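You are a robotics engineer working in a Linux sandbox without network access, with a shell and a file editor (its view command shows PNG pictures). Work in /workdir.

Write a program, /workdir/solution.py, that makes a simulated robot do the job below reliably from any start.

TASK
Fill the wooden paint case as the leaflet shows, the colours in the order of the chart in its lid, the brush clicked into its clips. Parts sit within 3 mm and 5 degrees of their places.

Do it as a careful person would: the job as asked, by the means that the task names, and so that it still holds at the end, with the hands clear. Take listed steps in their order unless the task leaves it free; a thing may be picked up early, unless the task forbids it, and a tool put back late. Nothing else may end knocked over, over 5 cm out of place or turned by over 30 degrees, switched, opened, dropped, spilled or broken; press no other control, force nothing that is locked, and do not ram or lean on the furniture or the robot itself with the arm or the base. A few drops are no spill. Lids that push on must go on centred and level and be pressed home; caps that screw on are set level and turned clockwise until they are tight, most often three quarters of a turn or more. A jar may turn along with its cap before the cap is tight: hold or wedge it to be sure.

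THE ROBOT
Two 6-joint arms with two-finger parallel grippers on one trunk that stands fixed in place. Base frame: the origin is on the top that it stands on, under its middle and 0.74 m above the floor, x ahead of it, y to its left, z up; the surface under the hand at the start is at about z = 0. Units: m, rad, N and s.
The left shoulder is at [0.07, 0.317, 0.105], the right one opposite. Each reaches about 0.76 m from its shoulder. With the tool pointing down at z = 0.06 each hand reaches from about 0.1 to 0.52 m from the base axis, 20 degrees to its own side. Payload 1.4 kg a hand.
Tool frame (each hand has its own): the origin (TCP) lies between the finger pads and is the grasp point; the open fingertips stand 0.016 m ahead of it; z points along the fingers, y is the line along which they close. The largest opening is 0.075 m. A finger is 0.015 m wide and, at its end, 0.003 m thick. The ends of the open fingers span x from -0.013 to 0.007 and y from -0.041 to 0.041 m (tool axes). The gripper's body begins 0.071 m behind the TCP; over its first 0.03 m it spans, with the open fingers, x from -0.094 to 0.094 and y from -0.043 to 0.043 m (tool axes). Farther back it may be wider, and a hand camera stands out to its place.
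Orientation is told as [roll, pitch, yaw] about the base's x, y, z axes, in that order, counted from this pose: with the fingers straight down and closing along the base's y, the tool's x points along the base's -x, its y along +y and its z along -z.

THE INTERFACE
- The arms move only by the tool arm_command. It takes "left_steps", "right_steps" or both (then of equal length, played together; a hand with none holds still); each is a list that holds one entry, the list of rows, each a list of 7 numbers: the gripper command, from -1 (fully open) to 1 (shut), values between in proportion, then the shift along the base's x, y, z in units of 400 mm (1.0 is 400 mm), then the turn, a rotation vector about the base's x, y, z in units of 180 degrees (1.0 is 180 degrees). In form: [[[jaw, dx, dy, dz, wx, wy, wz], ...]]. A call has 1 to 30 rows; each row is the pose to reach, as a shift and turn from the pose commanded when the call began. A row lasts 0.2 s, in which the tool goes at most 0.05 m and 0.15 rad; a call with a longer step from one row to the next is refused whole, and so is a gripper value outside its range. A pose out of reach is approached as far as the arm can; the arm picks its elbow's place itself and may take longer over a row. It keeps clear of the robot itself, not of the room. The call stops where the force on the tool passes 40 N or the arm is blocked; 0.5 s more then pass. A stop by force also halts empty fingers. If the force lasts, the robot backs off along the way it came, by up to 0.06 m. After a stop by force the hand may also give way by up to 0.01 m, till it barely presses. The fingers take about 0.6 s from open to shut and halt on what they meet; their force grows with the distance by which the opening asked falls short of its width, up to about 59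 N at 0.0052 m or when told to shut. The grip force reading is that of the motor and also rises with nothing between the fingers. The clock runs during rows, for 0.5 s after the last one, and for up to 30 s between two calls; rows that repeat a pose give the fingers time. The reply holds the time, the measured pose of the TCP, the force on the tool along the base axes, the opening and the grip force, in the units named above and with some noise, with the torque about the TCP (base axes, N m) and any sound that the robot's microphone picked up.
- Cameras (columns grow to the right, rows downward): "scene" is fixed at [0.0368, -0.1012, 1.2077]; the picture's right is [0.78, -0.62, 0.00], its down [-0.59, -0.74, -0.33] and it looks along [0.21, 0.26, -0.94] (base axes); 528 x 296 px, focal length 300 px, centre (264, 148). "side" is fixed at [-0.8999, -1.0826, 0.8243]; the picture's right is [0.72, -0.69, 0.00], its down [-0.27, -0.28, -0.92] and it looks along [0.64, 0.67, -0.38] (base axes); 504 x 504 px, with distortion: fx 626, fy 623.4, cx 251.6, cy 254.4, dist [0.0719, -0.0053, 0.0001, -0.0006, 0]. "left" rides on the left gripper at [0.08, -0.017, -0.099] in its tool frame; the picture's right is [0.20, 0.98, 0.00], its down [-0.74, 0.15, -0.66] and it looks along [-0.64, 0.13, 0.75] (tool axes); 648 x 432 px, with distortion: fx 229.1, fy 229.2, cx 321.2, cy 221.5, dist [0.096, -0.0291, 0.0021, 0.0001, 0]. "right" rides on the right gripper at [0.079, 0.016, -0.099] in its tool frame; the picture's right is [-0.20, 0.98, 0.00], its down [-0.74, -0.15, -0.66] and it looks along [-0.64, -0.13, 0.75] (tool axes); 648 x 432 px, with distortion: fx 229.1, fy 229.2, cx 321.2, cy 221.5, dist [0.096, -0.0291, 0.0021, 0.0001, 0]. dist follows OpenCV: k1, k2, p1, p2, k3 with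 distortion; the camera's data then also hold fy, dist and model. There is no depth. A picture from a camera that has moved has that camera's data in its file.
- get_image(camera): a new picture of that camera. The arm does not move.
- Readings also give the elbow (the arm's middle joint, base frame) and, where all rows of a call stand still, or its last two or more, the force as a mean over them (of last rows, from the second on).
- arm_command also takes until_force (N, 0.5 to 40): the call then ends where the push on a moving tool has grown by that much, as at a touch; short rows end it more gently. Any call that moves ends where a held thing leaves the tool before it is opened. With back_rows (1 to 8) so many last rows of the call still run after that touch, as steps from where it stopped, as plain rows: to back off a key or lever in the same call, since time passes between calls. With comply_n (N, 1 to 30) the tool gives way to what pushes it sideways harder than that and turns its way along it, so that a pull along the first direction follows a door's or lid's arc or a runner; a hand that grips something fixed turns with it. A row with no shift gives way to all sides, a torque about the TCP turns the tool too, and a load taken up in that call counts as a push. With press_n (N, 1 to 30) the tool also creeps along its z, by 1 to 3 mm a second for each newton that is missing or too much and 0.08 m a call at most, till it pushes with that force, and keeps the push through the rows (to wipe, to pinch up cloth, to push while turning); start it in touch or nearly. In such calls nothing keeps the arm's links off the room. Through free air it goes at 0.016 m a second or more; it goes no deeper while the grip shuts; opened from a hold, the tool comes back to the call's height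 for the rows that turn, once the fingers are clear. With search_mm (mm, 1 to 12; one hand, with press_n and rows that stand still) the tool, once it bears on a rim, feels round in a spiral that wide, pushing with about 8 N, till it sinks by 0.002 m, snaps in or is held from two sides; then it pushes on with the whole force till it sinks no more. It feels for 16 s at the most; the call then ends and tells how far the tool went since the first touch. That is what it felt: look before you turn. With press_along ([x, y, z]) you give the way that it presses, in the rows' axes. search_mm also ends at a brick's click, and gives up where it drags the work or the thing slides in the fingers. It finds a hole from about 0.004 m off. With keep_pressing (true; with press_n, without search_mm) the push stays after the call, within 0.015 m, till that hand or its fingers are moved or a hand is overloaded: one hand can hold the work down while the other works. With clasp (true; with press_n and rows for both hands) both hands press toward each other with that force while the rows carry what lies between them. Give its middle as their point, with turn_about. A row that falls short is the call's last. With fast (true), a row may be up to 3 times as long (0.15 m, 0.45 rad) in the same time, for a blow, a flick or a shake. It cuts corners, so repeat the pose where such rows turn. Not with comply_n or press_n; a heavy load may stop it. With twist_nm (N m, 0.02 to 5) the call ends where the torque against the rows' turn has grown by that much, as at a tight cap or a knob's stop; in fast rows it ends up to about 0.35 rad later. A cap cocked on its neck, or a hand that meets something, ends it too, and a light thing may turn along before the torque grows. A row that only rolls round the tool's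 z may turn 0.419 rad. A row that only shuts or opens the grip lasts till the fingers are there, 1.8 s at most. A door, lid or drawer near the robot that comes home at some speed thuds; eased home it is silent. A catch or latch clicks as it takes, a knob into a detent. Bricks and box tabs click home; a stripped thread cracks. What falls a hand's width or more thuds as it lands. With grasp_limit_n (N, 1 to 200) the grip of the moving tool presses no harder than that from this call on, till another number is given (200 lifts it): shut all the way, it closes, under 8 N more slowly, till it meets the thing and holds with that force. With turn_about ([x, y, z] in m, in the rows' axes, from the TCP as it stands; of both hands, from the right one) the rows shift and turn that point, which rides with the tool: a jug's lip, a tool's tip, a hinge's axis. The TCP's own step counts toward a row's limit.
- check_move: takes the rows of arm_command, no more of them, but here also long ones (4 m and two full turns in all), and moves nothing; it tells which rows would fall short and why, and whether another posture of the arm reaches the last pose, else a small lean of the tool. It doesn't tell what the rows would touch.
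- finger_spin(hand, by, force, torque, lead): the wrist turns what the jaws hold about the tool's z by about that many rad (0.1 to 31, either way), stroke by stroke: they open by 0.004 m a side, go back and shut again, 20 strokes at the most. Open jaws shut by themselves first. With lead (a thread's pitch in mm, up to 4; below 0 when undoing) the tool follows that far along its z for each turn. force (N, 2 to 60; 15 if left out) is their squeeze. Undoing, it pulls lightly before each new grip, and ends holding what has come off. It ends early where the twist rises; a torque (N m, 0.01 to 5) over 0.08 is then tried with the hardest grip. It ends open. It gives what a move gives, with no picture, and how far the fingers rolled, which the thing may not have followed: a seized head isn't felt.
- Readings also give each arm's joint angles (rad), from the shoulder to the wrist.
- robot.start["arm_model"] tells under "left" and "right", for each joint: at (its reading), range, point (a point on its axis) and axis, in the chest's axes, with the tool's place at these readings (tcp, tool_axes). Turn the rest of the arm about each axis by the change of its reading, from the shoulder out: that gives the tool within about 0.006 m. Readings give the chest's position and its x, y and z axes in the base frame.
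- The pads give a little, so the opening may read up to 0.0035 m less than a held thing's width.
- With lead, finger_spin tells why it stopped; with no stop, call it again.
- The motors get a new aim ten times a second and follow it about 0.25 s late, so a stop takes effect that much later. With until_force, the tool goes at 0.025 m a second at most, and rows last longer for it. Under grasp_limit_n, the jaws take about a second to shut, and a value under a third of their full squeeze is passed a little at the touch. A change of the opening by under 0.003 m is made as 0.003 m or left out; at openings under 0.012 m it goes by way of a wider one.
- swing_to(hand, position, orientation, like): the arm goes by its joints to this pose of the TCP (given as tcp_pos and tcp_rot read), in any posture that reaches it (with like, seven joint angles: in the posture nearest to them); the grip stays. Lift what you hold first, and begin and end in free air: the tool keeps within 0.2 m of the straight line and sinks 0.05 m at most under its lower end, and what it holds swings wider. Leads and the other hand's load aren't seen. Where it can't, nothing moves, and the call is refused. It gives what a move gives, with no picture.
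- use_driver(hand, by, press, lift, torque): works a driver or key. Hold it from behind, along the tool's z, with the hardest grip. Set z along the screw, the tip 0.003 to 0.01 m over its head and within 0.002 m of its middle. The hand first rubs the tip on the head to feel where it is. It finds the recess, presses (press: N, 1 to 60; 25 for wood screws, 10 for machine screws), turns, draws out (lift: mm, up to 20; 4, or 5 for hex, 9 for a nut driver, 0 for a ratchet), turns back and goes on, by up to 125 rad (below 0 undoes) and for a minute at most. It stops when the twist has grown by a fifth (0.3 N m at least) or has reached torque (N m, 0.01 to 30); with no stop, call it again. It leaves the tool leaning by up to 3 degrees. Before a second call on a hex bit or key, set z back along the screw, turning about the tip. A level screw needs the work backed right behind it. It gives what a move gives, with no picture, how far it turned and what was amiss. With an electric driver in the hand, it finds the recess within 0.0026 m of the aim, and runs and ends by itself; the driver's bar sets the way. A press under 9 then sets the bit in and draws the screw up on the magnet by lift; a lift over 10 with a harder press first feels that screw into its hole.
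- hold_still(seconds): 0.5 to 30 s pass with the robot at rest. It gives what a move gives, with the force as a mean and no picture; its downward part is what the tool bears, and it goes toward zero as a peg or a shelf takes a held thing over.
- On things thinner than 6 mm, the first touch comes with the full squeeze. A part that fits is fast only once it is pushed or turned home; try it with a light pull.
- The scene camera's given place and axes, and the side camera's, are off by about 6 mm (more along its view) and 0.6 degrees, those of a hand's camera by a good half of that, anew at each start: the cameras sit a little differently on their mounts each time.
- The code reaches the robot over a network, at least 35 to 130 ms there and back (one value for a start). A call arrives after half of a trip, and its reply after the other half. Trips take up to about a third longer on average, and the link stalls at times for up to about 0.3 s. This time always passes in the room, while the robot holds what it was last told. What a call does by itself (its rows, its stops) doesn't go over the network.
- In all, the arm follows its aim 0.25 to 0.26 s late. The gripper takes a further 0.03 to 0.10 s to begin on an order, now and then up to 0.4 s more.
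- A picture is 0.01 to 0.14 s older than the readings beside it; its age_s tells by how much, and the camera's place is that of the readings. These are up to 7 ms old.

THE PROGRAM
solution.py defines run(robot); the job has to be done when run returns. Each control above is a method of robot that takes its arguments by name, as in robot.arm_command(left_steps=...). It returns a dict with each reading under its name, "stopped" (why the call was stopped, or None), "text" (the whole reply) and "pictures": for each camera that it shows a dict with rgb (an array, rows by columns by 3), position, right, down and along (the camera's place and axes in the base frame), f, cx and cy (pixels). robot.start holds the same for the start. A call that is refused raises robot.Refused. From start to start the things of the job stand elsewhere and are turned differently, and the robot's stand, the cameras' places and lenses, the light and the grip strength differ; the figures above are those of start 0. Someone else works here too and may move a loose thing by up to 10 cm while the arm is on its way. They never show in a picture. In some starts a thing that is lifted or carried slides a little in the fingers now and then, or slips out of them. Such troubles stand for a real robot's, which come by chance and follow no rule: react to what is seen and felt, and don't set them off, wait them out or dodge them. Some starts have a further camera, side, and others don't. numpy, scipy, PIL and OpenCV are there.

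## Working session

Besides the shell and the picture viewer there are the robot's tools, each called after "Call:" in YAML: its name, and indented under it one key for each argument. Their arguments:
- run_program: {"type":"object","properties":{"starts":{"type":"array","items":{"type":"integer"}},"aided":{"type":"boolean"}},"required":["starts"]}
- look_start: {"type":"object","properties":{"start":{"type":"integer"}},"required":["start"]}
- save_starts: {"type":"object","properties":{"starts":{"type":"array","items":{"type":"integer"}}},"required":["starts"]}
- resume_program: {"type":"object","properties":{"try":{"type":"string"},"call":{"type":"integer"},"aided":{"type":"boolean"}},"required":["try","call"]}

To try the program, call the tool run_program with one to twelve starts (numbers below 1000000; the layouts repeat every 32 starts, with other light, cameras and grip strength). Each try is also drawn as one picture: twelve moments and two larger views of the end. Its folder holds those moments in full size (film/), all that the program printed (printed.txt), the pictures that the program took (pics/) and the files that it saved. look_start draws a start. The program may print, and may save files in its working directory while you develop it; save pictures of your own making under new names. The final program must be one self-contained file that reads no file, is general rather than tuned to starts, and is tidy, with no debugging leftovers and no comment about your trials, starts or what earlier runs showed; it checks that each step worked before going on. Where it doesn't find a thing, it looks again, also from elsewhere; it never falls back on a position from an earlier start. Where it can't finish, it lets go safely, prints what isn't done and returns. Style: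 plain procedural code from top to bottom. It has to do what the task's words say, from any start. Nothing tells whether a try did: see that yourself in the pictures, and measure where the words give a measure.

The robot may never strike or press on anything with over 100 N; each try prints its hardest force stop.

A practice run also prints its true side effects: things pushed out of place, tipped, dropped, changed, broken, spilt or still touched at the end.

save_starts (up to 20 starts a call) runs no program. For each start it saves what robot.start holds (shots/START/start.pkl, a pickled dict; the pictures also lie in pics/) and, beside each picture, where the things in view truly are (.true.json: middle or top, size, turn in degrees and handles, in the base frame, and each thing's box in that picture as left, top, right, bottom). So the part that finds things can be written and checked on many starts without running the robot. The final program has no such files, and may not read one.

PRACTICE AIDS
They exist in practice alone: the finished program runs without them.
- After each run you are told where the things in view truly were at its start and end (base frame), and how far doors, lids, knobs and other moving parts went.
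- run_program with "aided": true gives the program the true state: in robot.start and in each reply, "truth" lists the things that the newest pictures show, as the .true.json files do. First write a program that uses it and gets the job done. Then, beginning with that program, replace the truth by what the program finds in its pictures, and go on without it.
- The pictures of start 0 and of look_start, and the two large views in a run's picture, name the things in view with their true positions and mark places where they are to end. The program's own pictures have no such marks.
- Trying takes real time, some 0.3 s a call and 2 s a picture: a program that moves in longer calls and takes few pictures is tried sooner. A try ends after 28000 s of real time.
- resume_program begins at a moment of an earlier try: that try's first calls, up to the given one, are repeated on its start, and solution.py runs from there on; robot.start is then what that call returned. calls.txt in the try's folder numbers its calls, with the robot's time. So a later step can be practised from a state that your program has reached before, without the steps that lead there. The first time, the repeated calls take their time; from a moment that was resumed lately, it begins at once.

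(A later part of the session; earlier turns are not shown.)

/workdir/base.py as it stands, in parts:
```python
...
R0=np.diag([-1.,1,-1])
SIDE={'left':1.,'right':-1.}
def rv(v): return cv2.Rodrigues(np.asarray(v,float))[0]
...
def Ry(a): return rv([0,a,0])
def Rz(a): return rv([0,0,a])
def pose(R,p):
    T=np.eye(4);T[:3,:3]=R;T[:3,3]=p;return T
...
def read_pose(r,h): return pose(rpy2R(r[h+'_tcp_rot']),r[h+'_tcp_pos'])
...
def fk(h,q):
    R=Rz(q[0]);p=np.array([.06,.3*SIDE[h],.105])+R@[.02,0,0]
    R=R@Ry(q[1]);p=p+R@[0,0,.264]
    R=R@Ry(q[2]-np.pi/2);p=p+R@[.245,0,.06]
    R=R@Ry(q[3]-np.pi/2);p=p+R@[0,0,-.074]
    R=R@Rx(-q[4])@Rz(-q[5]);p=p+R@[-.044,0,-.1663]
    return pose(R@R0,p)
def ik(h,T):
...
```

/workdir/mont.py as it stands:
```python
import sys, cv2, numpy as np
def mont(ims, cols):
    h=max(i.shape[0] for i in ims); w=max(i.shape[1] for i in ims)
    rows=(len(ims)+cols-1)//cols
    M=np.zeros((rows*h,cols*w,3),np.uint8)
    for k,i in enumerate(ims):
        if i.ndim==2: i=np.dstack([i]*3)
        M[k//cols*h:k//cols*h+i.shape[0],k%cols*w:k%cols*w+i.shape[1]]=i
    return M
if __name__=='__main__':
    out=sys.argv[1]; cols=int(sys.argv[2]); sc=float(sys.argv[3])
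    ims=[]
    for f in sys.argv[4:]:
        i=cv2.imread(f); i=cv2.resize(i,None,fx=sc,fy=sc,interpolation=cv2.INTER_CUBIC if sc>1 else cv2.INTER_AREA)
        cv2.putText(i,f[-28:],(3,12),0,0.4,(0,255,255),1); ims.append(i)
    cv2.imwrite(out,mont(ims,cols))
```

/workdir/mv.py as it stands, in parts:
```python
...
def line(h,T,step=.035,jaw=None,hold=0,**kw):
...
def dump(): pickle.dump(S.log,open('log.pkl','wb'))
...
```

View /workdir/v/a.png

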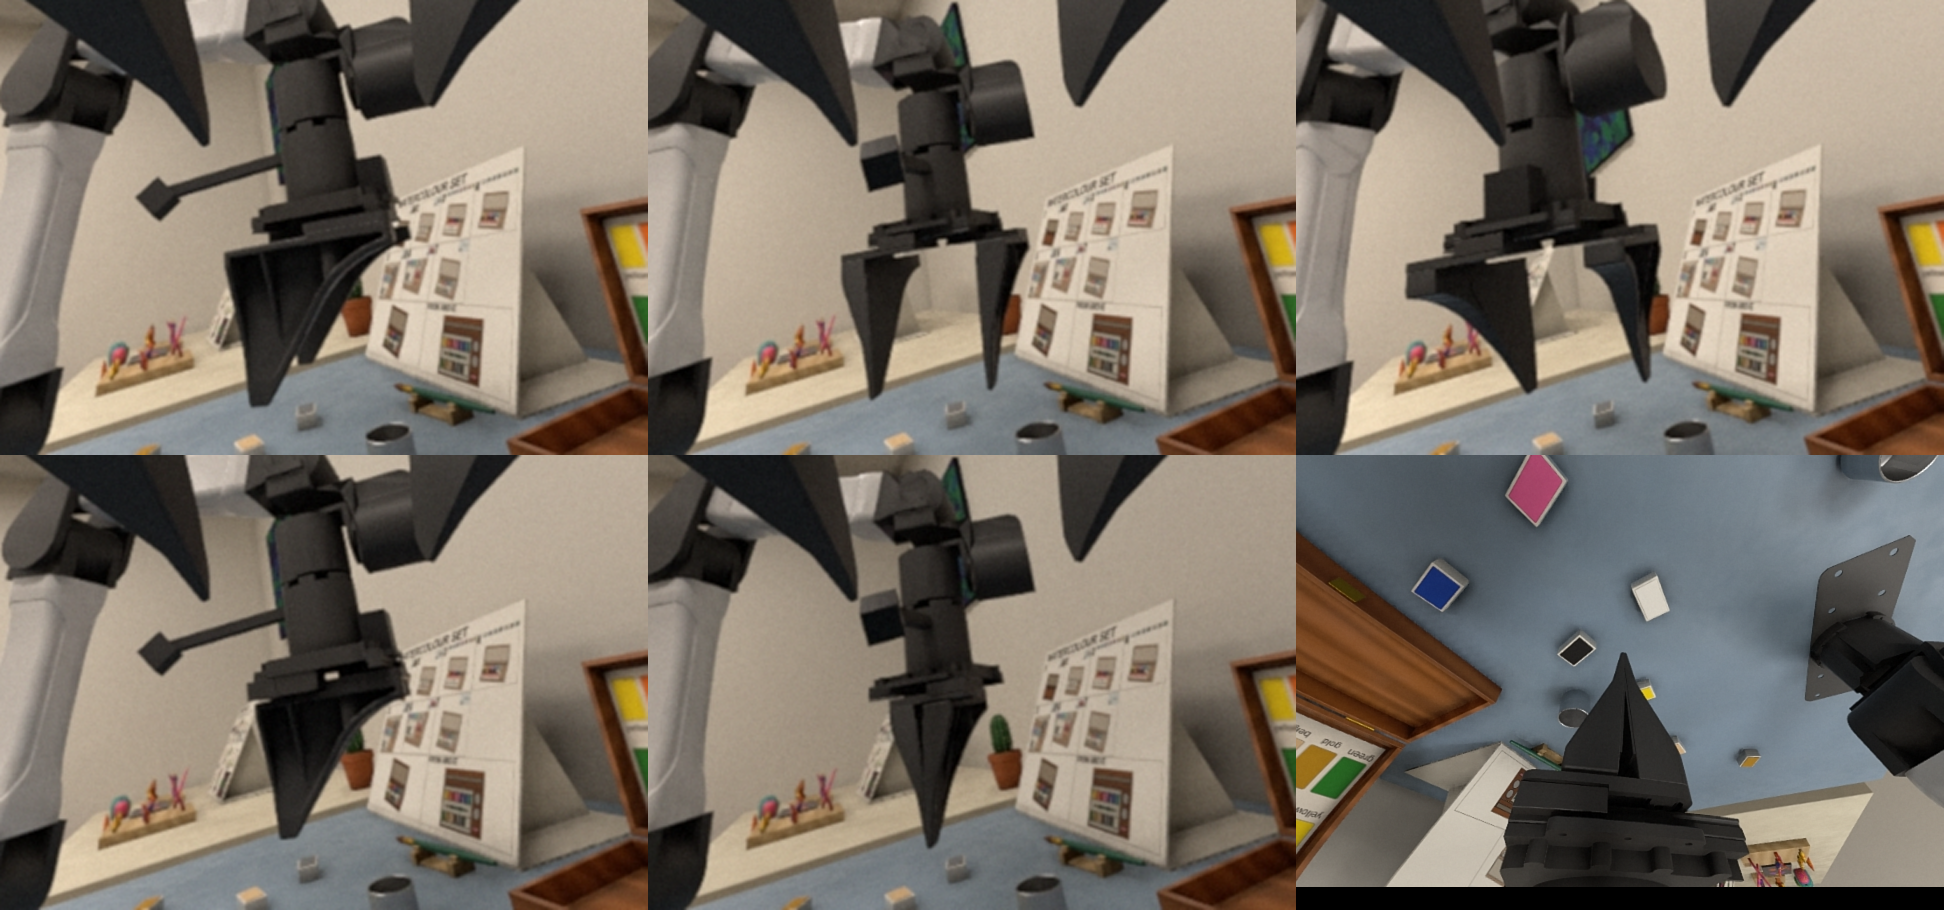

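View /workdir/v/b.png

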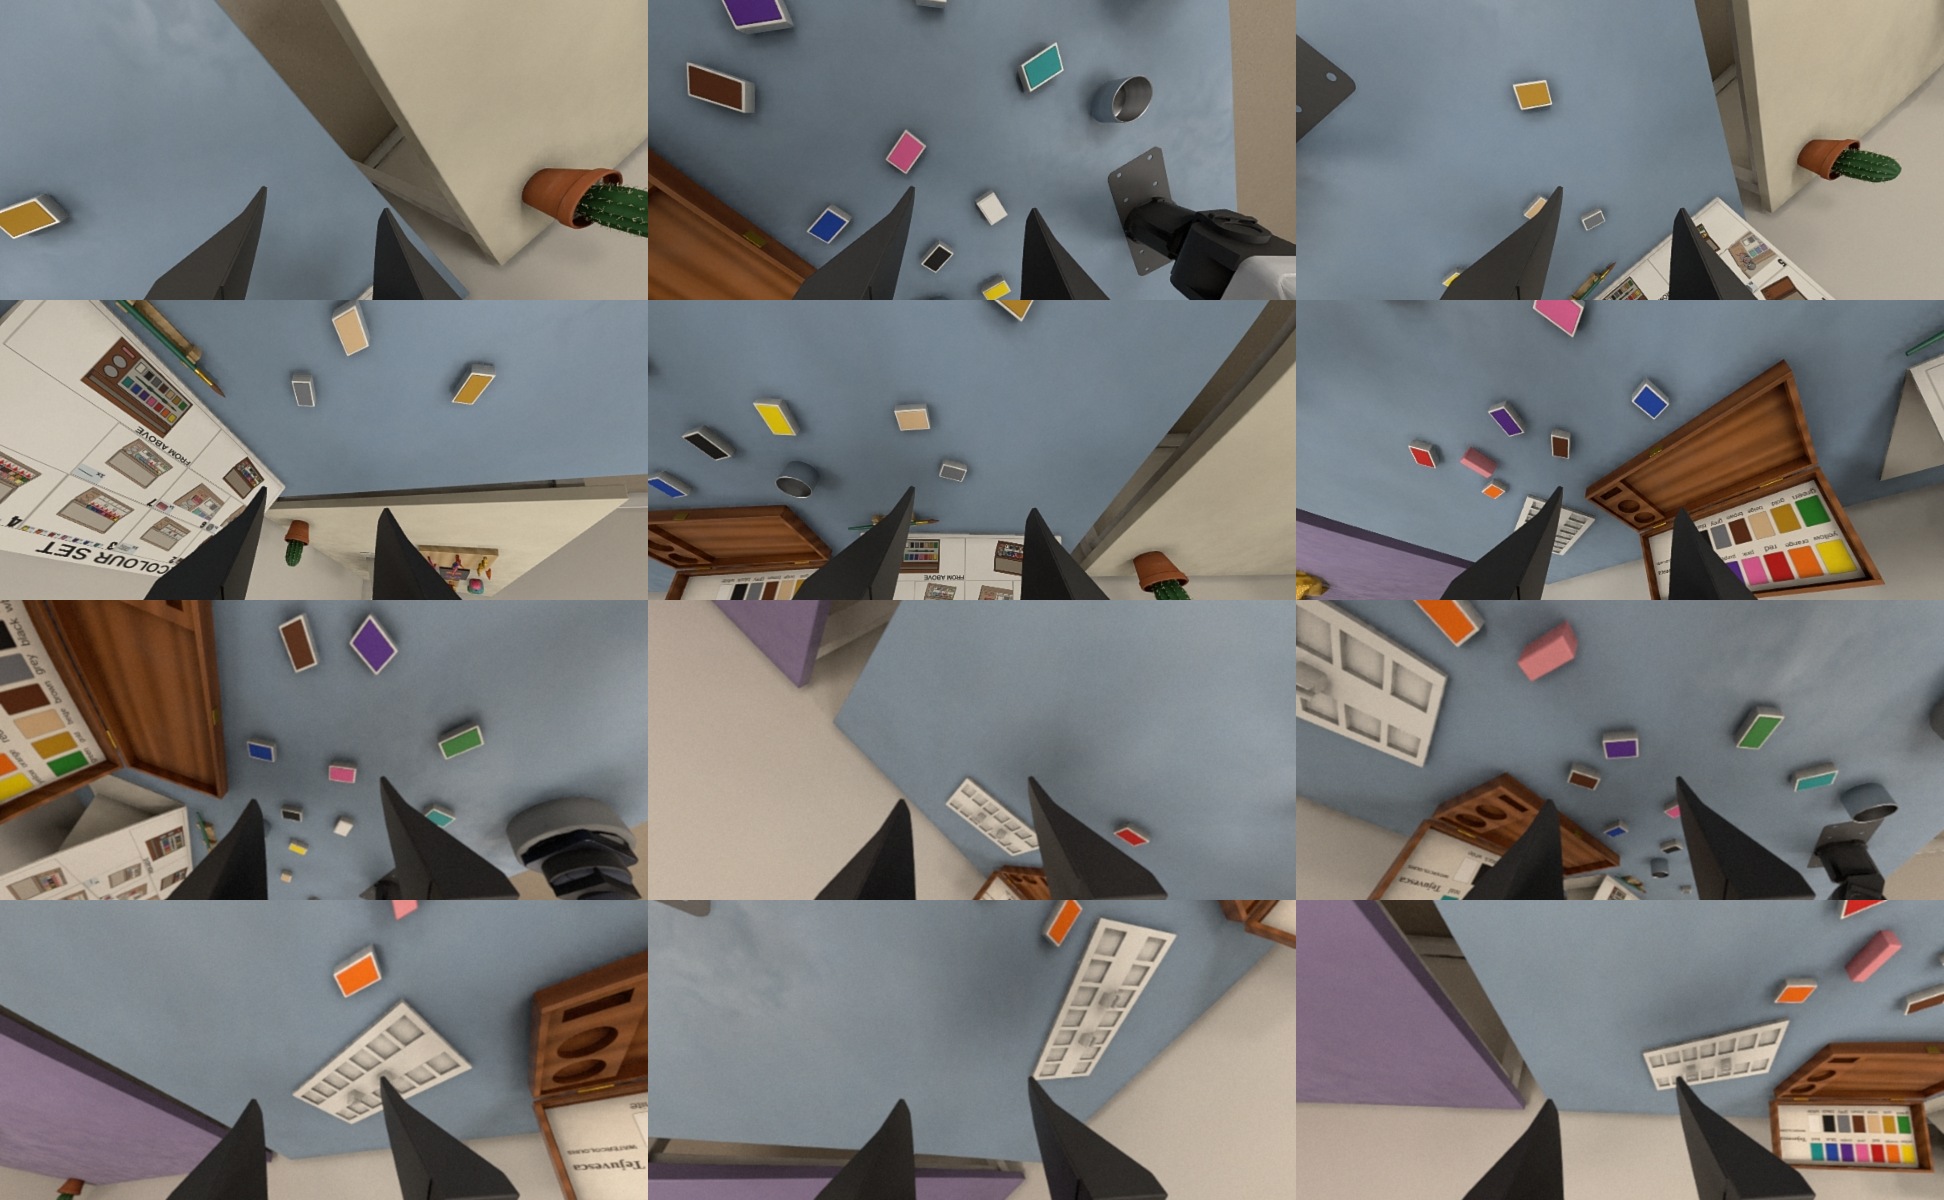

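```bash
cd /workdir; cat > vis0.py <<'E'
from base import *
class View:
    def __init__(s,p):
        s.rgb=p['rgb'].astype(np.float32);s.h,s.w=s.rgb.shape[:2]
        s.f=np.array([p['f'],p.get('fy',p['f'])]);s.c=np.array([p['cx'],p['cy']]);s.dist=np.array(p.get('dist',np.zeros(5)),float)
        R=np.array([p['right'],p['down'],p['along']],float).T;u,_,vt=np.linalg.svd(R);s.T=pose(u@vt,p['position'])
def pix(v,P):
    z=np.maximum(P[...,2],1e-4);x=P[...,0]/z;y=P[...,1]/z;r=np.minimum(x*x+y*y,3.);k1,k2,p1,p2,_=v.dist;g=1+r*(k1+k2*r)
    return np.stack([x*g+2*p1*x*y+p2*(r+2*x*x),y*g+p1*(r+2*y*y)+2*p2*x*y],-1)*v.f+v.c
def app(T,P): return np.asarray(P)@T[:3,:3].T+T[:3,3]
def inv(T): return pose(T[:3,:3].T,-T[:3,:3].T@T[:3,3])
def proj(v,P,T=None): return pix(v,app(inv(v.T if T is None else T),P))
def rays(v,uv):
    K=np.array([[v.f[0],0,v.c[0]],[0,v.f[1],v.c[1]],[0,0,1]])
    x=cv2.undistortPoints(np.asarray(uv,float).reshape(-1,1,2),K,v.dist)[:,0]
    return np.c_[x,np.ones(len(x))]
def onz(v,uv,z):
    d=rays(v,uv)@v.T[:3,:3].T;return v.T[:3,3]+d*((z-v.T[2,3])/d[:,2:])
def samp(im,uv):
    sh=uv.shape[:-1];m=uv.reshape(-1,sh[-1],2).astype(np.float32)
    o=cv2.remap(im,m,None,cv2.INTER_LINEAR,borderMode=cv2.BORDER_REPLICATE);return o.reshape(sh+im.shape[2:])
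E
python3 - <<'E'
from vis0 import *
from mont import mont
L=pickle.load(open('runs/005_start19/log.pkl','rb'))
C=[l for l in L if l[0]=='cal']
l=C[6];v=View(l[2]['pictures'][l[1]])
a=v.rgb[30:240,30:500,::-1]
l=C[48];v=View(l[2]['pictures'][l[1]])
b=v.rgb[0:210,0:470,::-1]
cv2.imwrite('v/a.png',mont([cv2.resize(x,None,fx=3.5,fy=3.5,interpolation=cv2.INTER_CUBIC).clip(0,255).astype(np.uint8) for x in(a,b)],1))
E
```

```text
(no output)
```

View /workdir/v/a.png

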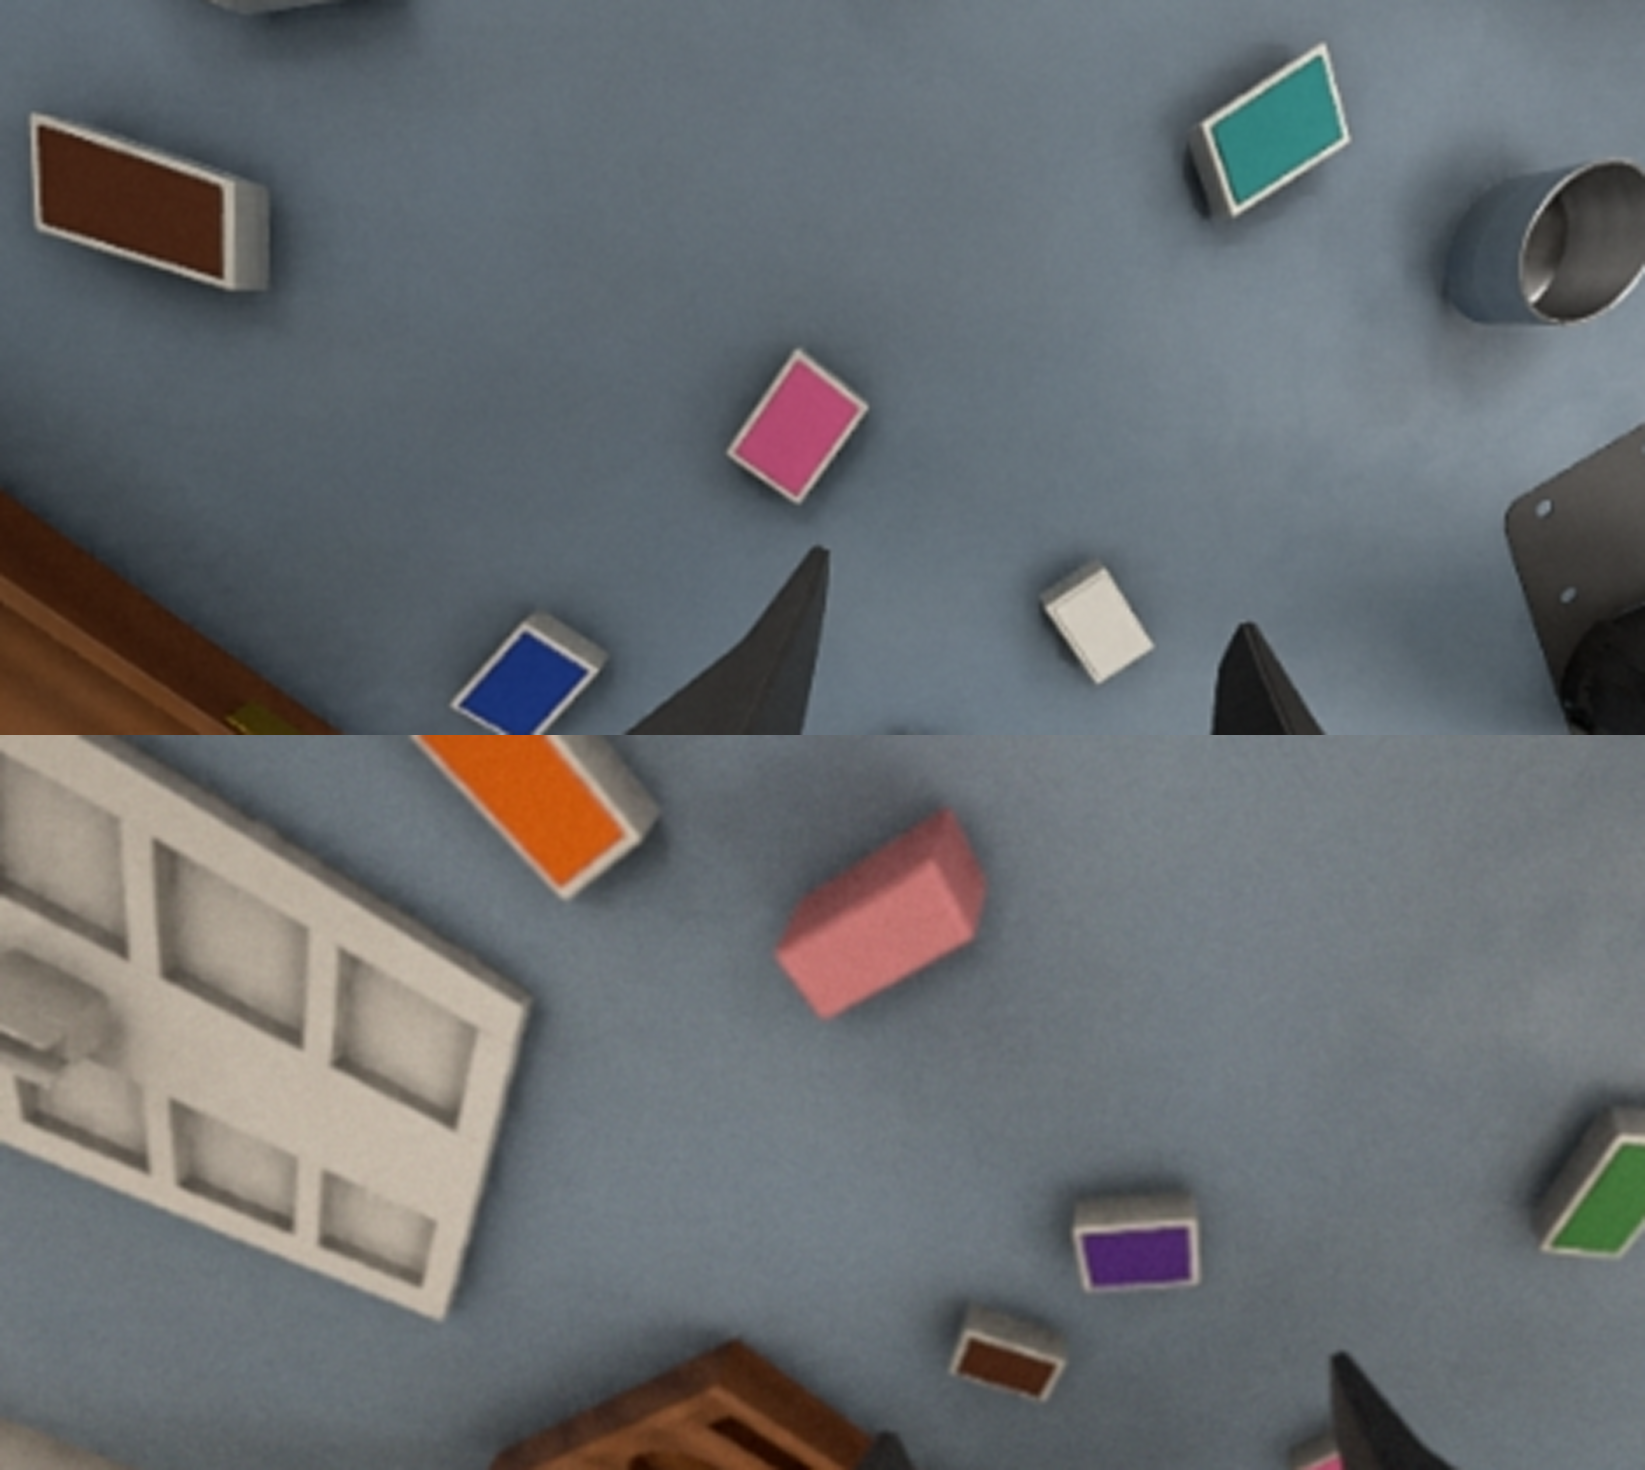

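```bash
cd /workdir; cat >> vis0.py <<'E'
def grad_mag(v):
    g=cv2.GaussianBlur(np.sqrt(v.rgb+10)*16,(0,0),.8)
    gx=cv2.Sobel(g,cv2.CV_32F,1,0)/8;gy=cv2.Sobel(g,cv2.CV_32F,0,1)/8
    return np.sqrt((gx*gx+gy*gy).sum(2))
def quads(v):
    G=grad_mag(v);out=[]
    for thr in(3,5,8,13):
        n,lab,st,ce=cv2.connectedComponentsWithStats((G<thr).astype(np.uint8),connectivity=4)
        for i in range(1,n):
            x,y,w,h,a=st[i]
            if a<25 or a>9000 or x<3 or y<3 or x+w>v.w-3 or y+h>v.h-3:continue
            if any(np.hypot(*(ce[i]-o[0]))<4 for o in out):continue
            m=cv2.dilate(np.pad((lab[y:y+h,x:x+w]==i).astype(np.uint8),3),np.ones((3,3),np.uint8))
            c=max(cv2.findContours(m,cv2.RETR_EXTERNAL,cv2.CHAIN_APPROX_NONE)[0],key=len)[:,0]+[x-3,y-3]
            if (rays(v,c)@v.T[2,:3]).max()>-.35:continue
            P=np.float32(onz(v,c,.016)[:,:2]*1e3);r=cv2.minAreaRect(P);s=sorted(r[1])
            if not(13<s[0]<28 and 24<s[1]<42 and s[1]>1.2*s[0] and cv2.contourArea(P)>.8*s[0]*s[1]):continue
            B=cv2.boxPoints(r)/1e3;q=proj(v,np.c_[B,[.016]*4])
            out.append((ce[i],q,np.median(v.rgb[y:y+h,x:x+w][lab[y:y+h,x:x+w]==i],0)))
    return out
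def refine_quad(v,q,col):
    c=q.mean(0)
    for it in range(3):
        Ls=[]
        for i in range(4):
            a,b=q[i],q[(i+1)%4];n=(b-a)[::-1]*[1,-1];n/=np.linalg.norm(n)
            if n@(a-c)<0:n=-n
            p=a+np.linspace(.15,.85,10)[:,None]*(b-a);s=np.arange(-3,3.01,.25)
            I=samp(v.rgb,p[:,None]+s[None,:,None]*n).sum(2)
            g=I[:,4:]-I[:,:-4];k=g.argmax(1);w=np.maximum(g-.6*g.max(1,keepdims=True),0)*(np.abs(np.arange(g.shape[1])-k[:,None])<5)+1e-9
            e=p+((w*s[2:-2]).sum(1)/w.sum(1))[:,None]*n
            x=rays(v,e);Ls.append(np.linalg.svd(x)[2][-1])
        X=np.array([np.cross(Ls[i-1],Ls[i]) for i in range(4)]);X/=X[:,2:];q=pix(v,X)
    return X
E
cat > cal1.py <<'E'
from vis0 import *
from mont import mont
import sys
from scipy.optimize import least_squares
L=pickle.load(open(sys.argv[1]+'/log.pkl','rb'))
C=[l for l in L if l[0]=='cal'];tr={t['name']:t for l in C for t in l[2]['truth'] if 'paint pan' in t['name'] and 'white' not in t['name']}
names=list(tr);P0=np.array([tr[n]['centre'] for n in names]);obs=[];ims=[]
for k,l in enumerate(C):
    v=View(l[2]['pictures'][l[1]]);im=v.rgb[...,::-1].astype(np.uint8).copy()
    for ce,q,col in quads(v):
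        X=refine_quad(v,q,col);W=onz(v,pix(v,X),.016);c=W.mean(0);d=np.linalg.norm(P0[:,:2]-c[:2],axis=1);j=d.argmin()
        if d[j]>.03 or col.min()>165:continue
        a=np.radians(tr[names[j]]['yaw']);loc=(W-c)@Rz(a);sg=np.sign(loc[:,:2])
        if len(set(map(tuple,sg)))<4:continue
        obs.append((k,j,sg,X));cv2.polylines(im,[np.int32(pix(v,X)*16)],True,(0,255,0),1,cv2.LINE_AA,4)
    ims.append(im[:300])
print(len(obs));cv2.imwrite('v/b.png',mont(ims[::6],3))
pickle.dump((obs,names,tr,[(l[1],View(l[2]['pictures'][l[1]]).T,read_pose(l[4],l[1]),l[3][l[1]],l[4]) for l in C]),open(sys.argv[1]+'/obs.pkl','wb'))
E
python3 cal1.py runs/005_start19
cat > cal2.py <<'E'
from vis0 import *
import sys
from scipy.optimize import least_squares
obs,names,tr,V=pickle.load(open(sys.argv[1]+'/obs.pkl','rb'))
P0=np.array([list(tr[n]['centre'][:2])+[np.radians(tr[n]['yaw'])] for n in names]);N=len(names)
K=np.array([o[0] for o in obs]);J=np.array([o[1] for o in obs]);SG=np.array([o[2] for o in obs]);X=np.array([o[3] for o in obs])
HS=list(SIDE)
Q=[ik(h,inv(inv(Tr)) ) for h,Tc,Tr,Tm,r in V];E=[inv(Tr)@Tc for h,Tc,Tr,Tm,r in V];QC=[ik(h,Tm) for h,Tc,Tr,Tm,r in V]
def grav(h,q):
    def U(q):
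        R=Rz(q[0])@Ry(q[1]);p1=R@[0,0,.264];R=R@Ry(q[2]-np.pi/2);p2=p1+R@[.245,0,.06];T=fk(h,q)
        return 9.81*(1.3*p1[2]/2+.9*(p1[2]+p2[2])/2+.4*p2[2]+.9*app(T,[-.044,0,-.11])[2])
    return -np.array([(U(q+1e-5*e)-U(q))/1e-5 for e in np.eye(6)])
G=[grav(V[k][0],Q[k]) for k in range(len(V))]
DIR=[np.sign(QC[k]-QC[k-1]) for k in range(len(V))]
def cams(x,mode):
    out=[]
    for k,(h,Tc,Tr,Tm,r) in enumerate(V):
        p=x[HS.index(h)*NP:][:NP];q=Q[k]+p[:6]
        if 'g' in mode:q=q+p[12:18]*G[k]*.1
        if 'd' in mode:q=q+p[18:24]*DIR[k]*.1
        if 's' in mode:q=q+p[24:30]*np.tanh(G[k]/.05)*.1
        if 'k' in mode:q=q+p[30:36]*(Q[k]-[0,.3,1.5,1.2,0,0])
        T=fk(h,q)@E[k]@pose(rv(p[9:12]*.3),p[6:9]*.1)
        if 'b' in mode:
            b=np.array([.06,.3*SIDE[h],0]);R=rv([p[39]*.3,p[40]*.3,0]);T=pose(R,b-R@b+p[36:39]*.1)@T
        out.append(inv(T))
    return np.array(out)
NP=41
def res(x,mode,raw=False):
    P=P0+x[2*NP:2*NP+3*N].reshape(N,3)*[.01,.01,.3];s=np.array([.0105,.0165])+x[-3:-1]*.01
    loc=SG*s;c,sn=np.cos(P[J,2])[:,None],np.sin(P[J,2])[:,None]
    W=np.stack([P[J,0,None]+c*loc[...,0]-sn*loc[...,1],P[J,1,None]+sn*loc[...,0]+c*loc[...,1],np.full(loc.shape[:2],.016+x[-1]*.01)],-1)
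    T=cams(x,mode)[K];Y=np.einsum('nij,nkj->nki',T[:,:3,:3],W)+T[:,None,:3,3]
    e=(Y[...,:2]/Y[...,2:]-X[...,:2])*229
    if raw:return e
    return np.r_[e.ravel(),x*np.r_[[5]*(2*NP),[30]*(3*N),1,1,10]]
if __name__=='__main__':
  for mode in sys.argv[2:]:
    x=np.zeros(2*NP+3*N+3);print(mode,'start',np.median(np.abs(res(x,mode,1))))
    x=least_squares(res,x,args=(mode,),loss='soft_l1',f_scale=.5,max_nfev=25).x;e=res(x,mode,1)
    print(' med',np.median(np.abs(e)),'p90',np.percentile(np.abs(e),90),'size',x[-3:]*10)
    for i,h in enumerate(HS):
        p=x[i*NP:][:NP];print(' ',h,'off',np.degrees(p[:6]).round(2),'cam',(p[6:9]*100).round(1),np.degrees(p[9:12]*.3).round(2))
        for m,a,f in(('g',12,.1),('d',18,.1),('s',24,.1),('k',30,1)):
            if m in mode:print('     ',m,np.degrees(p[a:a+6]*f).round(2))
        if 'b' in mode:print('      b',(p[36:39]*100).round(1),np.degrees(p[39:]*.3).round(2))
E
python3 cal2.py runs/005_start19 o g gd gs gk gdskb
```

```text
203
o start 6.975286177586457
 med 0.48424830896190685 p90 1.269279000380926 size [-0.4981 -0.5025  0.7339]
  left off [ 1.2   0.66  0.09  2.42 -0.21  0.85] cam [  0.1  -1.1 -12.5] [ 0.05 -0.61  0.39]
  right off [ 1.28 -0.83  1.5  -2.07 -1.4   1.18] cam [-0.6  4.5 -4.9] [-0.22  0.94 -1.01]
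g start 6.975286177586457
 med 0.48633549877398696 p90 1.261187358973472 size [-0.5001 -0.5072 -0.4235]
  left off [ 1.06  1.32 -2.82  3.1  -0.23  1.06] cam [  0.   -3.9 -10. ] [-0.03 -0.54  0.21]
      g [-0.   -0.06  0.42  0.1   0.63  0.  ]
  right off [ 0.95 -1.83  0.59 -1.83 -1.47  1.84] cam [-1.8  3.7 -1.9] [-0.02  1.35 -1.59]
      g [ 0.    0.13  0.21  0.3   1.34 -0.  ]
gd start 6.975286177586457
 med 0.4841061195273799 p90 1.438561667917339 size [-0.4387 -0.3835 -0.0287]
  left off [ 0.82  1.74 -2.88  3.1  -0.31  0.6 ] cam [  1.3  -2.6 -11.3] [ 0.09 -0.85  0.57]
      g [ 0.   -0.17  0.4  -0.22  0.13 -0.  ]
      d [-0.14 -0.04 -0.02 -0.01 -0.08  0.11]
  right off [ 0.68 -1.9   1.78 -2.13 -1.48  1.88] cam [-2.   4.6 -2.9] [-0.01  1.42 -1.63]
      g [-0.    0.08  0.05  0.17  0.36  0.  ]
      d [-0.04  0.01 -0.02 -0.03 -0.07 -0.09]
gs start 6.975286177586457
 med 0.40518176814926143 p90 1.1198383000778906 size [-0.5098 -0.5251 -1.6882]
  left off [ 1.13  0.82 -0.7   2.4  -0.23  1.79] cam [ -2.   -3.3 -10.5] [ 0.03  0.02 -0.35]
      g [ 0.   -0.02  0.14  0.1   2.64 -0.  ]
      s [-0.    0.01 -0.01  0.15 -0.21  0.  ]
  right off [ 1.08 -1.75  1.55 -2.08 -1.49  1.16] cam [-0.2  2.9 -1.5] [-0.05  0.91 -1.08]
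      g [ 0.    0.13  0.01  0.47 -0.7  -0.  ]
      s [ 0.   -0.02  0.01  0.07  0.29 -0.  ]
gk start 6.975286177586457
 med 0.4494274732569272 p90 1.3504648883282078 size [-0.5242 -0.4994 -0.4941]
  left off [-0.32  8.03 -7.39  3.76 -0.24  2.29] cam [-3.9 -5.7 -6.5] [ 0.07  0.46 -0.65]
      g [ 0.   -0.95  1.02 -0.18 -0.68 -0.  ]
      k [-1.73  5.23 -0.09 -0.65 -1.32 -0.05]
  right off [-0.03 -0.06 -2.46 -1.5  -1.32  0.55] cam [ 0.5  2.5 -2. ] [-0.07  0.58 -0.58]
      g [ 0.   -0.15  0.86  0.37 -0.35  0.  ]
      k [ 0.53  2.36  0.19  0.63 -0.81 -0.12]
gdskb start 6.975286177586457
 med 0.21108184406620709 p90 0.6086391518865584 size [-0.4814 -0.4523  0.0062]
  left off [-0.13  1.24 -0.52  2.49 -0.17  0.61] cam [ 0.5 -2.7 -9. ] [ 0.05 -0.76  0.72]
      g [-0.   -0.06  0.19  0.2  -0.11  0.  ]
      d [-0.12 -0.03 -0.   -0.01 -0.02 -0.  ]
      s [-0.    0.01 -0.01  0.13  0.08 -0.  ]
      k [ 0.08  0.8  -0.03 -0.03 -0.19 -0.03]
      b [15.2 -1.2 -2.4] [-0.11 -1.29]
  right off [-0.56 -1.09  1.2  -1.48 -1.57 -0.47] cam [ 3.2  2.  -3. ] [-0.19 -0.16  0.13]
      g [-0.    0.21 -0.24  0.2  -0.05 -0.  ]
      d [-0.09 -0.01 -0.01 -0.01  0.   -0.01]
      s [-0.   -0.01  0.01  0.07  0.13 -0.  ]
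      k [ 0.16 -1.12  0.17 -0.09  0.13 -0.02]
      b [-5.1 -0.7 -0.2] [-0.28 -0.77]
```

```bash
cd /workdir; cat > cal2.py <<'E'
from vis0 import *
import sys
obs,names,tr,V=pickle.load(open(sys.argv[1]+'/obs.pkl','rb'))
P0=np.array([list(tr[n]['centre'][:2])+[np.radians(tr[n]['yaw'])] for n in names]);N=len(names)
K=np.array([o[0] for o in obs]);J=np.array([o[1] for o in obs]);SG=np.array([o[2] for o in obs]);X=np.array([o[3] for o in obs])
HS=list(SIDE);H=np.array([HS.index(v[0]) for v in V])
Q=np.array([ik(h,Tr) for h,Tc,Tr,Tm,r in V]);E=np.array([inv(Tr)@Tc for h,Tc,Tr,Tm,r in V]);QC=np.array([ik(h,Tm) for h,Tc,Tr,Tm,r in V])
def grav(h,q):
    def U(q):
        R=Rz(q[0])@Ry(q[1]);p1=R@[0,0,.264];R=R@Ry(q[2]-np.pi/2);p2=p1+R@[.245,0,.06];T=fk(h,q)
        return 9.81*(1.3*p1[2]/2+.9*(p1[2]+p2[2])/2+.4*p2[2]+.9*app(T,[-.044,0,-.11])[2])
    return -np.array([(U(q+1e-5*e)-U(q))/1e-5 for e in np.eye(6)])
G=np.array([grav(V[k][0],Q[k]) for k in range(len(V))]);DIR=np.sign(QC-np.roll(QC,1,0))
def RV(v):return Rot.from_rotvec(v).as_matrix()
def A(a,i):v=np.zeros((len(a),3));v[:,i]=a;return RV(v)
def mv(R,v):return np.einsum('nij,nj->ni',R,np.broadcast_to(v,(len(R),3)))
sig=dict(o=[.03]*6,c=[.004]*3+[.006]*3,g=[.01]*6,d=[.01]*6,s=[.01]*6,k=[.02]*6,b=[.01]*3+[.02]*2,l=[.003]*6,m=[.02]*6,n=[.02]*6,f=[.02]*3,e=[.5]*6,p=[.05]*len(V)*3)
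def fit(mode,w):
    sg=np.concatenate([np.tile(sig[m],2) for m in mode]+[np.tile([.0003,.0003,.005],N),[.002,.002,.001]])
    def un(x):
        x=x*sg;d={};i=0
        for m in mode:n=2*len(sig[m]);d[m]=x[i:i+n].reshape(2,-1);i+=n
        return d,x[i:-3].reshape(N,3),x[-3:]
    def res(x):
        d,dP,sz=un(x);g=lambda m:d[m][H] if m in d else np.zeros((len(H),len(sig[m])))
        q=Q+g('o')+g('g')*G+g('d')*DIR+g('s')*np.tanh(G/.05)+g('k')*(Q-[0,.3,1.5,1.2,0,0])+g('m')*np.sin(Q)+g('n')*np.cos(Q)+g('e')*(QC-Q)
        b=g('b');l=g('l');R=RV(np.c_[b[:,3:],0*H]);p=np.c_[.06+0*H,.3-.6*H,0*H]+b[:,:3]
        R=R@A(q[:,0],2);p=p+mv(R,[.02,0,.105]+l[:,:1]*[1,0,0]);R=R@A(q[:,1],1);p=p+mv(R,[0,0,.264]+l[:,1:2]*[0,0,1])
        R=R@A(q[:,2]-np.pi/2,1);p=p+mv(R,[.245,0,.06]+l[:,2:3]*[1,0,0]+l[:,3:4]*[0,1,0]);R=R@A(q[:,3]-np.pi/2,1);p=p+mv(R,[0,0,-.074]+l[:,4:5]*[0,0,1]+l[:,5:6]*[1,0,0])
        R=R@A(-q[:,4],0)@A(-q[:,5],2);p=p+mv(R,[-.044,0,-.1663]);R=R@R0
        c=g('c');p=p+mv(R,E[:,:3,3]+c[:,:3]);R=R@E[:,:3,:3]@RV(c[:,3:])
        if 'p' in d:z=d['p'].reshape(-1,6);p=p+z[:,:3];R=R@RV(z[:,3:])
        P=P0+dP;loc=SG*(np.array([.01,.016])+sz[:2]);c,sn=np.cos(P[J,2])[:,None],np.sin(P[J,2])[:,None]
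        W=np.stack([P[J,0,None]+c*loc[...,0]-sn*loc[...,1],P[J,1,None]+sn*loc[...,0]+c*loc[...,1],np.full(loc.shape[:2],.016+sz[2])],-1)
        Y=np.einsum('nji,nkj->nki',R[K],W-p[K,None]);y=Y[...,:2]/Y[...,2:];f=g('f')[K][:,None]
        return (y*(1+f[...,:1])+f[...,1:]-X[...,:2])*229
    x=np.zeros(len(sg))
    for it in range(9):
        e=res(x);Jm=np.array([(res(x+1e-4*v)-e).ravel()/1e-4 for v in np.eye(len(x))]).T
        m=np.sqrt((e**2).mean((1,2)));s=max(.2,2*np.median(m));ww=np.repeat(1/(1+(m/s)**2)**2,8)/.3**2
        Hs=Jm.T@(Jm*ww[:,None])+np.eye(len(x));x-=np.linalg.solve(Hs,Jm.T@(ww*e.ravel())+x)
    e=res(x);m=np.sqrt((e**2).mean((1,2)));d,dP,sz=un(x)
    print(mode,'med',np.median(m).round(3),'p80',np.percentile(m,80).round(3),'size',sz*1e3,'dP',dP.std(0))
    if w:
      for k in d:
        if k!='p':print('    ',k,(d[k]*np.where(np.array(sig[k])<.005,1e3,57.3)).round(2).tolist())
for mode in sys.argv[2:]:fit(mode.strip('+'),mode[-1]=='+')
E
python3 cal2.py runs/005_start19 ocp oc+ ocg ocd ocs ock ocb ocl ocf ocmn oce ocgdsb+ ocgdskblf+
```

```text
ocp med 0.192 p80 0.368 size [ 0.0377  0.032  -0.0519] dP [0.0002 0.0003 0.0035]
oc med 0.88 p80 2.05 size [-0.0804 -0.0804  0.8616] dP [0.0025 0.0031 0.0041]
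     o [[0.11, 3.04, -2.07, 2.47, -0.45, 0.98], [0.26, -1.02, 1.91, -2.18, -1.38, -0.0]]
     c [[10.59, 0.63, -10.82, 0.02, -0.89, -0.46], [-0.92, 1.75, -6.56, -0.25, 0.15, -0.06]]
ocg med 0.732 p80 2.44 size [-0.1535 -0.178  -0.2273] dP [0.0018 0.003  0.004 ]
ocd med 0.785 p80 1.655 size [-0.0862 -0.1074  1.394 ] dP [0.0024 0.0031 0.0043]
ocs med 0.819 p80 2.098 size [-0.0881 -0.0992 -1.0004] dP [0.0026 0.0031 0.0046]
ock med 0.608 p80 1.072 size [-0.048  -0.0527  0.6944] dP [0.0012 0.0015 0.0104]
ocb med 0.444 p80 0.732 size [0.0059 0.0377 0.056 ] dP [0.0002 0.0002 0.0039]
ocl med 0.689 p80 2.285 size [-0.1476 -0.1712 -0.2061] dP [0.0019 0.0031 0.0043]
ocf med 0.819 p80 2.071 size [-0.0864 -0.0912  0.7485] dP [0.0023 0.0031 0.0041]
ocmn med 0.581 p80 1.062 size [-0.0407 -0.0435  0.9089] dP [0.0011 0.0016 0.0106]
oce med 0.81 p80 1.836 size [-0.0882 -0.0863  2.2938] dP [0.0023 0.0029 0.0043]
ocgdsb med 0.305 p80 0.462 size [0.0246 0.0444 0.001 ] dP [0.0001 0.0003 0.0038]
     o [[-0.16, 0.46, -0.3, 2.41, -0.17, 1.5], [-0.46, 0.26, 0.54, -1.8, -1.58, -0.29]]
     c [[7.36, -3.27, -4.52, 0.07, -0.16, 0.07], [-0.23, 2.85, -2.91, -0.18, -0.05, -0.02]]
     g [[0.0, 0.06, 0.14, 0.31, 0.43, 0.0], [0.0, 0.02, -0.07, 0.31, 0.07, -0.0]]
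     d [[-0.12, -0.04, -0.0, -0.01, -0.02, -0.02], [-0.09, -0.01, -0.01, -0.01, 0.0, -0.01]]
     s [[0.0, 0.05, -0.03, 0.13, 0.08, -0.0], [0.0, 0.03, 0.06, 0.07, 0.11, -0.0]]
     b [[0.85, -0.07, -0.1, -0.12, -1.28], [-0.33, -0.06, 0.09, -0.29, -0.83]]
ocgdskblf med 0.293 p80 0.443 size [0.0245 0.0385 0.0206] dP [0.0002 0.0003 0.0039]
     o [[-0.11, 0.61, 0.1, 2.0, -0.16, 1.53], [-0.62, 0.27, 0.89, -0.77, -1.52, -0.28]]
     c [[6.89, -3.58, -3.46, 0.12, -0.16, 0.06], [-0.29, 2.25, -3.78, -0.25, -0.04, -0.04]]
     g [[0.0, 0.01, 0.19, 0.46, 0.12, -0.0], [0.0, -0.01, -0.33, 0.02, 0.32, -0.0]]
     d [[-0.12, -0.04, 0.0, -0.01, -0.02, -0.01], [-0.09, 0.0, -0.01, -0.01, -0.0, -0.01]]
     s [[0.0, 0.07, 0.01, 0.13, 0.08, -0.0], [0.0, 0.03, 0.1, 0.08, 0.12, -0.0]]
     k [[0.09, 0.51, -0.11, 0.12, -0.16, -0.02], [0.16, 0.19, 0.07, -0.59, 0.33, -0.03]]
     b [[0.88, -0.07, -0.03, -0.13, -1.31], [-0.29, -0.03, -0.09, -0.22, -0.84]]
     l [[0.37, 0.85, -0.01, -0.02, -0.36, 0.17], [-1.03, -0.32, 2.22, 0.54, -1.33, -1.07]]
     f [[-0.22, -0.09, -0.12], [-0.09, -0.14, 0.09]]
```

```bash
cd /workdir
python3 - <<'E'
import sys;sys.argv=['','runs/005_start19']
from cal2 import *
e=np.degrees(Q-QC)
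for h in(0,1):
  for j in range(6):
    m=(H==h);m[0]=m[36]=False
    M=np.c_[np.ones(len(H)),DIR[:,j],G[:,j]][m];c=np.linalg.lstsq(M,e[m,j],rcond=None)[0]
    print(h,j,c.round(3),(e[m,j]-M@c).std().round(3),e[m,j].std().round(3), G[m,j].min().round(2),G[m,j].max().round(2))
F=np.array([v[4][v[0]+'_contact_force'] for v in V]);print(F[:10],F.std(0))
E
```

```text
0 0 [ 0.045 -0.086  0.   ] 0.139 0.163 -0.0 -0.0
0 1 [-0.121 -0.191  0.026] 0.154 0.231 1.14 6.82
0 2 [-0.96  -0.115  0.231] 0.185 0.217 4.18 4.91
0 3 [-0.019 -0.063  0.071] 0.16 0.174 -0.15 0.6
0 4 [ 0.007 -0.182 -0.429] 0.142 0.212 -0.16 0.16
0 5 [ 5.000e-02 -1.180e-01 -1.157e+09] 0.166 0.208 -0.0 0.0
1 0 [ 0.006 -0.097  0.   ] 0.105 0.143 -0.0 -0.0
1 1 [ 0.18 -0.07 -0.05] 0.155 0.205 1.31 8.29
1 2 [-0.062 -0.124  0.023] 0.239 0.27 4.2 4.9
1 3 [-0.047 -0.064  0.118] 0.183 0.198 -0.13 0.64
1 4 [ 0.025 -0.119  0.307] 0.113 0.183 -0.18 0.17
1 5 [ 2.5000e-02 -2.3100e-01 -1.0197e+09] 0.176 0.298 -0.0 0.0
[[ 0.2  0.6  0.8]
 [ 0.2 -0.7  0.5]
 [ 0.3 -0.8 -0.3]
 [ 1.2  0.4  0.1]
 [-1.  -0.1  0.1]
 [ 0.3  0.1 -0.7]
 [-0.4 -0.2 -1. ]
 [-0.2  0.4  0.7]
 [ 0.9 -1.   0.3]
 [ 0.  -0.3 -0.4]] [0.5678 0.5539 0.5868]
```

```bash
cd /workdir; cat >> vis0.py <<'E'
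def topview(v,x0,x1,y0,y1,z,res,T=np.eye(4)):
    x,y=np.meshgrid(np.arange(x1,x0,-res),np.arange(y1,y0,-res),indexing='ij')
    return samp(v.rgb,proj(v,app(T,np.stack([x,y,x*0+z],-1))))
E
python3 - <<'E'
from vis0 import *
from mont import mont
L=pickle.load(open('runs/005_start19/log.pkl','rb'))
v=View(L[0][2]['pictures']['scene']);o=topview(v,-.15,.9,-.9,.9,.01,.0015)[...,::-1].astype(np.uint8).copy()
for x in np.arange(-.1,.9,.1):cv2.line(o,(0,int((.9-x)/.0015)),(1200,int((.9-x)/.0015)),(0,255,255));cv2.putText(o,'%.1f'%x,(0,int((.9-x)/.0015)),0,.4,(0,0,255))
for x in np.arange(-.8,.9,.1):cv2.line(o,(int((.9-x)/.0015),0),(int((.9-x)/.0015),700),(0,255,255));cv2.putText(o,'%.1f'%x,(int((.9-x)/.0015),12),0,.4,(0,0,255))
cv2.imwrite('v/a.png',o)
ims=[]
for s in range(32):
    d=pickle.load(open(f'shots/{s}/start.pkl','rb'));v=View(d['pictures']['scene']);o=topview(v,-.15,.9,-.85,.95,.01,.0036)[...,::-1].astype(np.uint8).copy();cv2.putText(o,str(s),(0,12),0,.5,(0,255,255));ims.append(o)
cv2.imwrite('v/b.png',mont(ims[12:],4))
E
```

```text
(no output)
```

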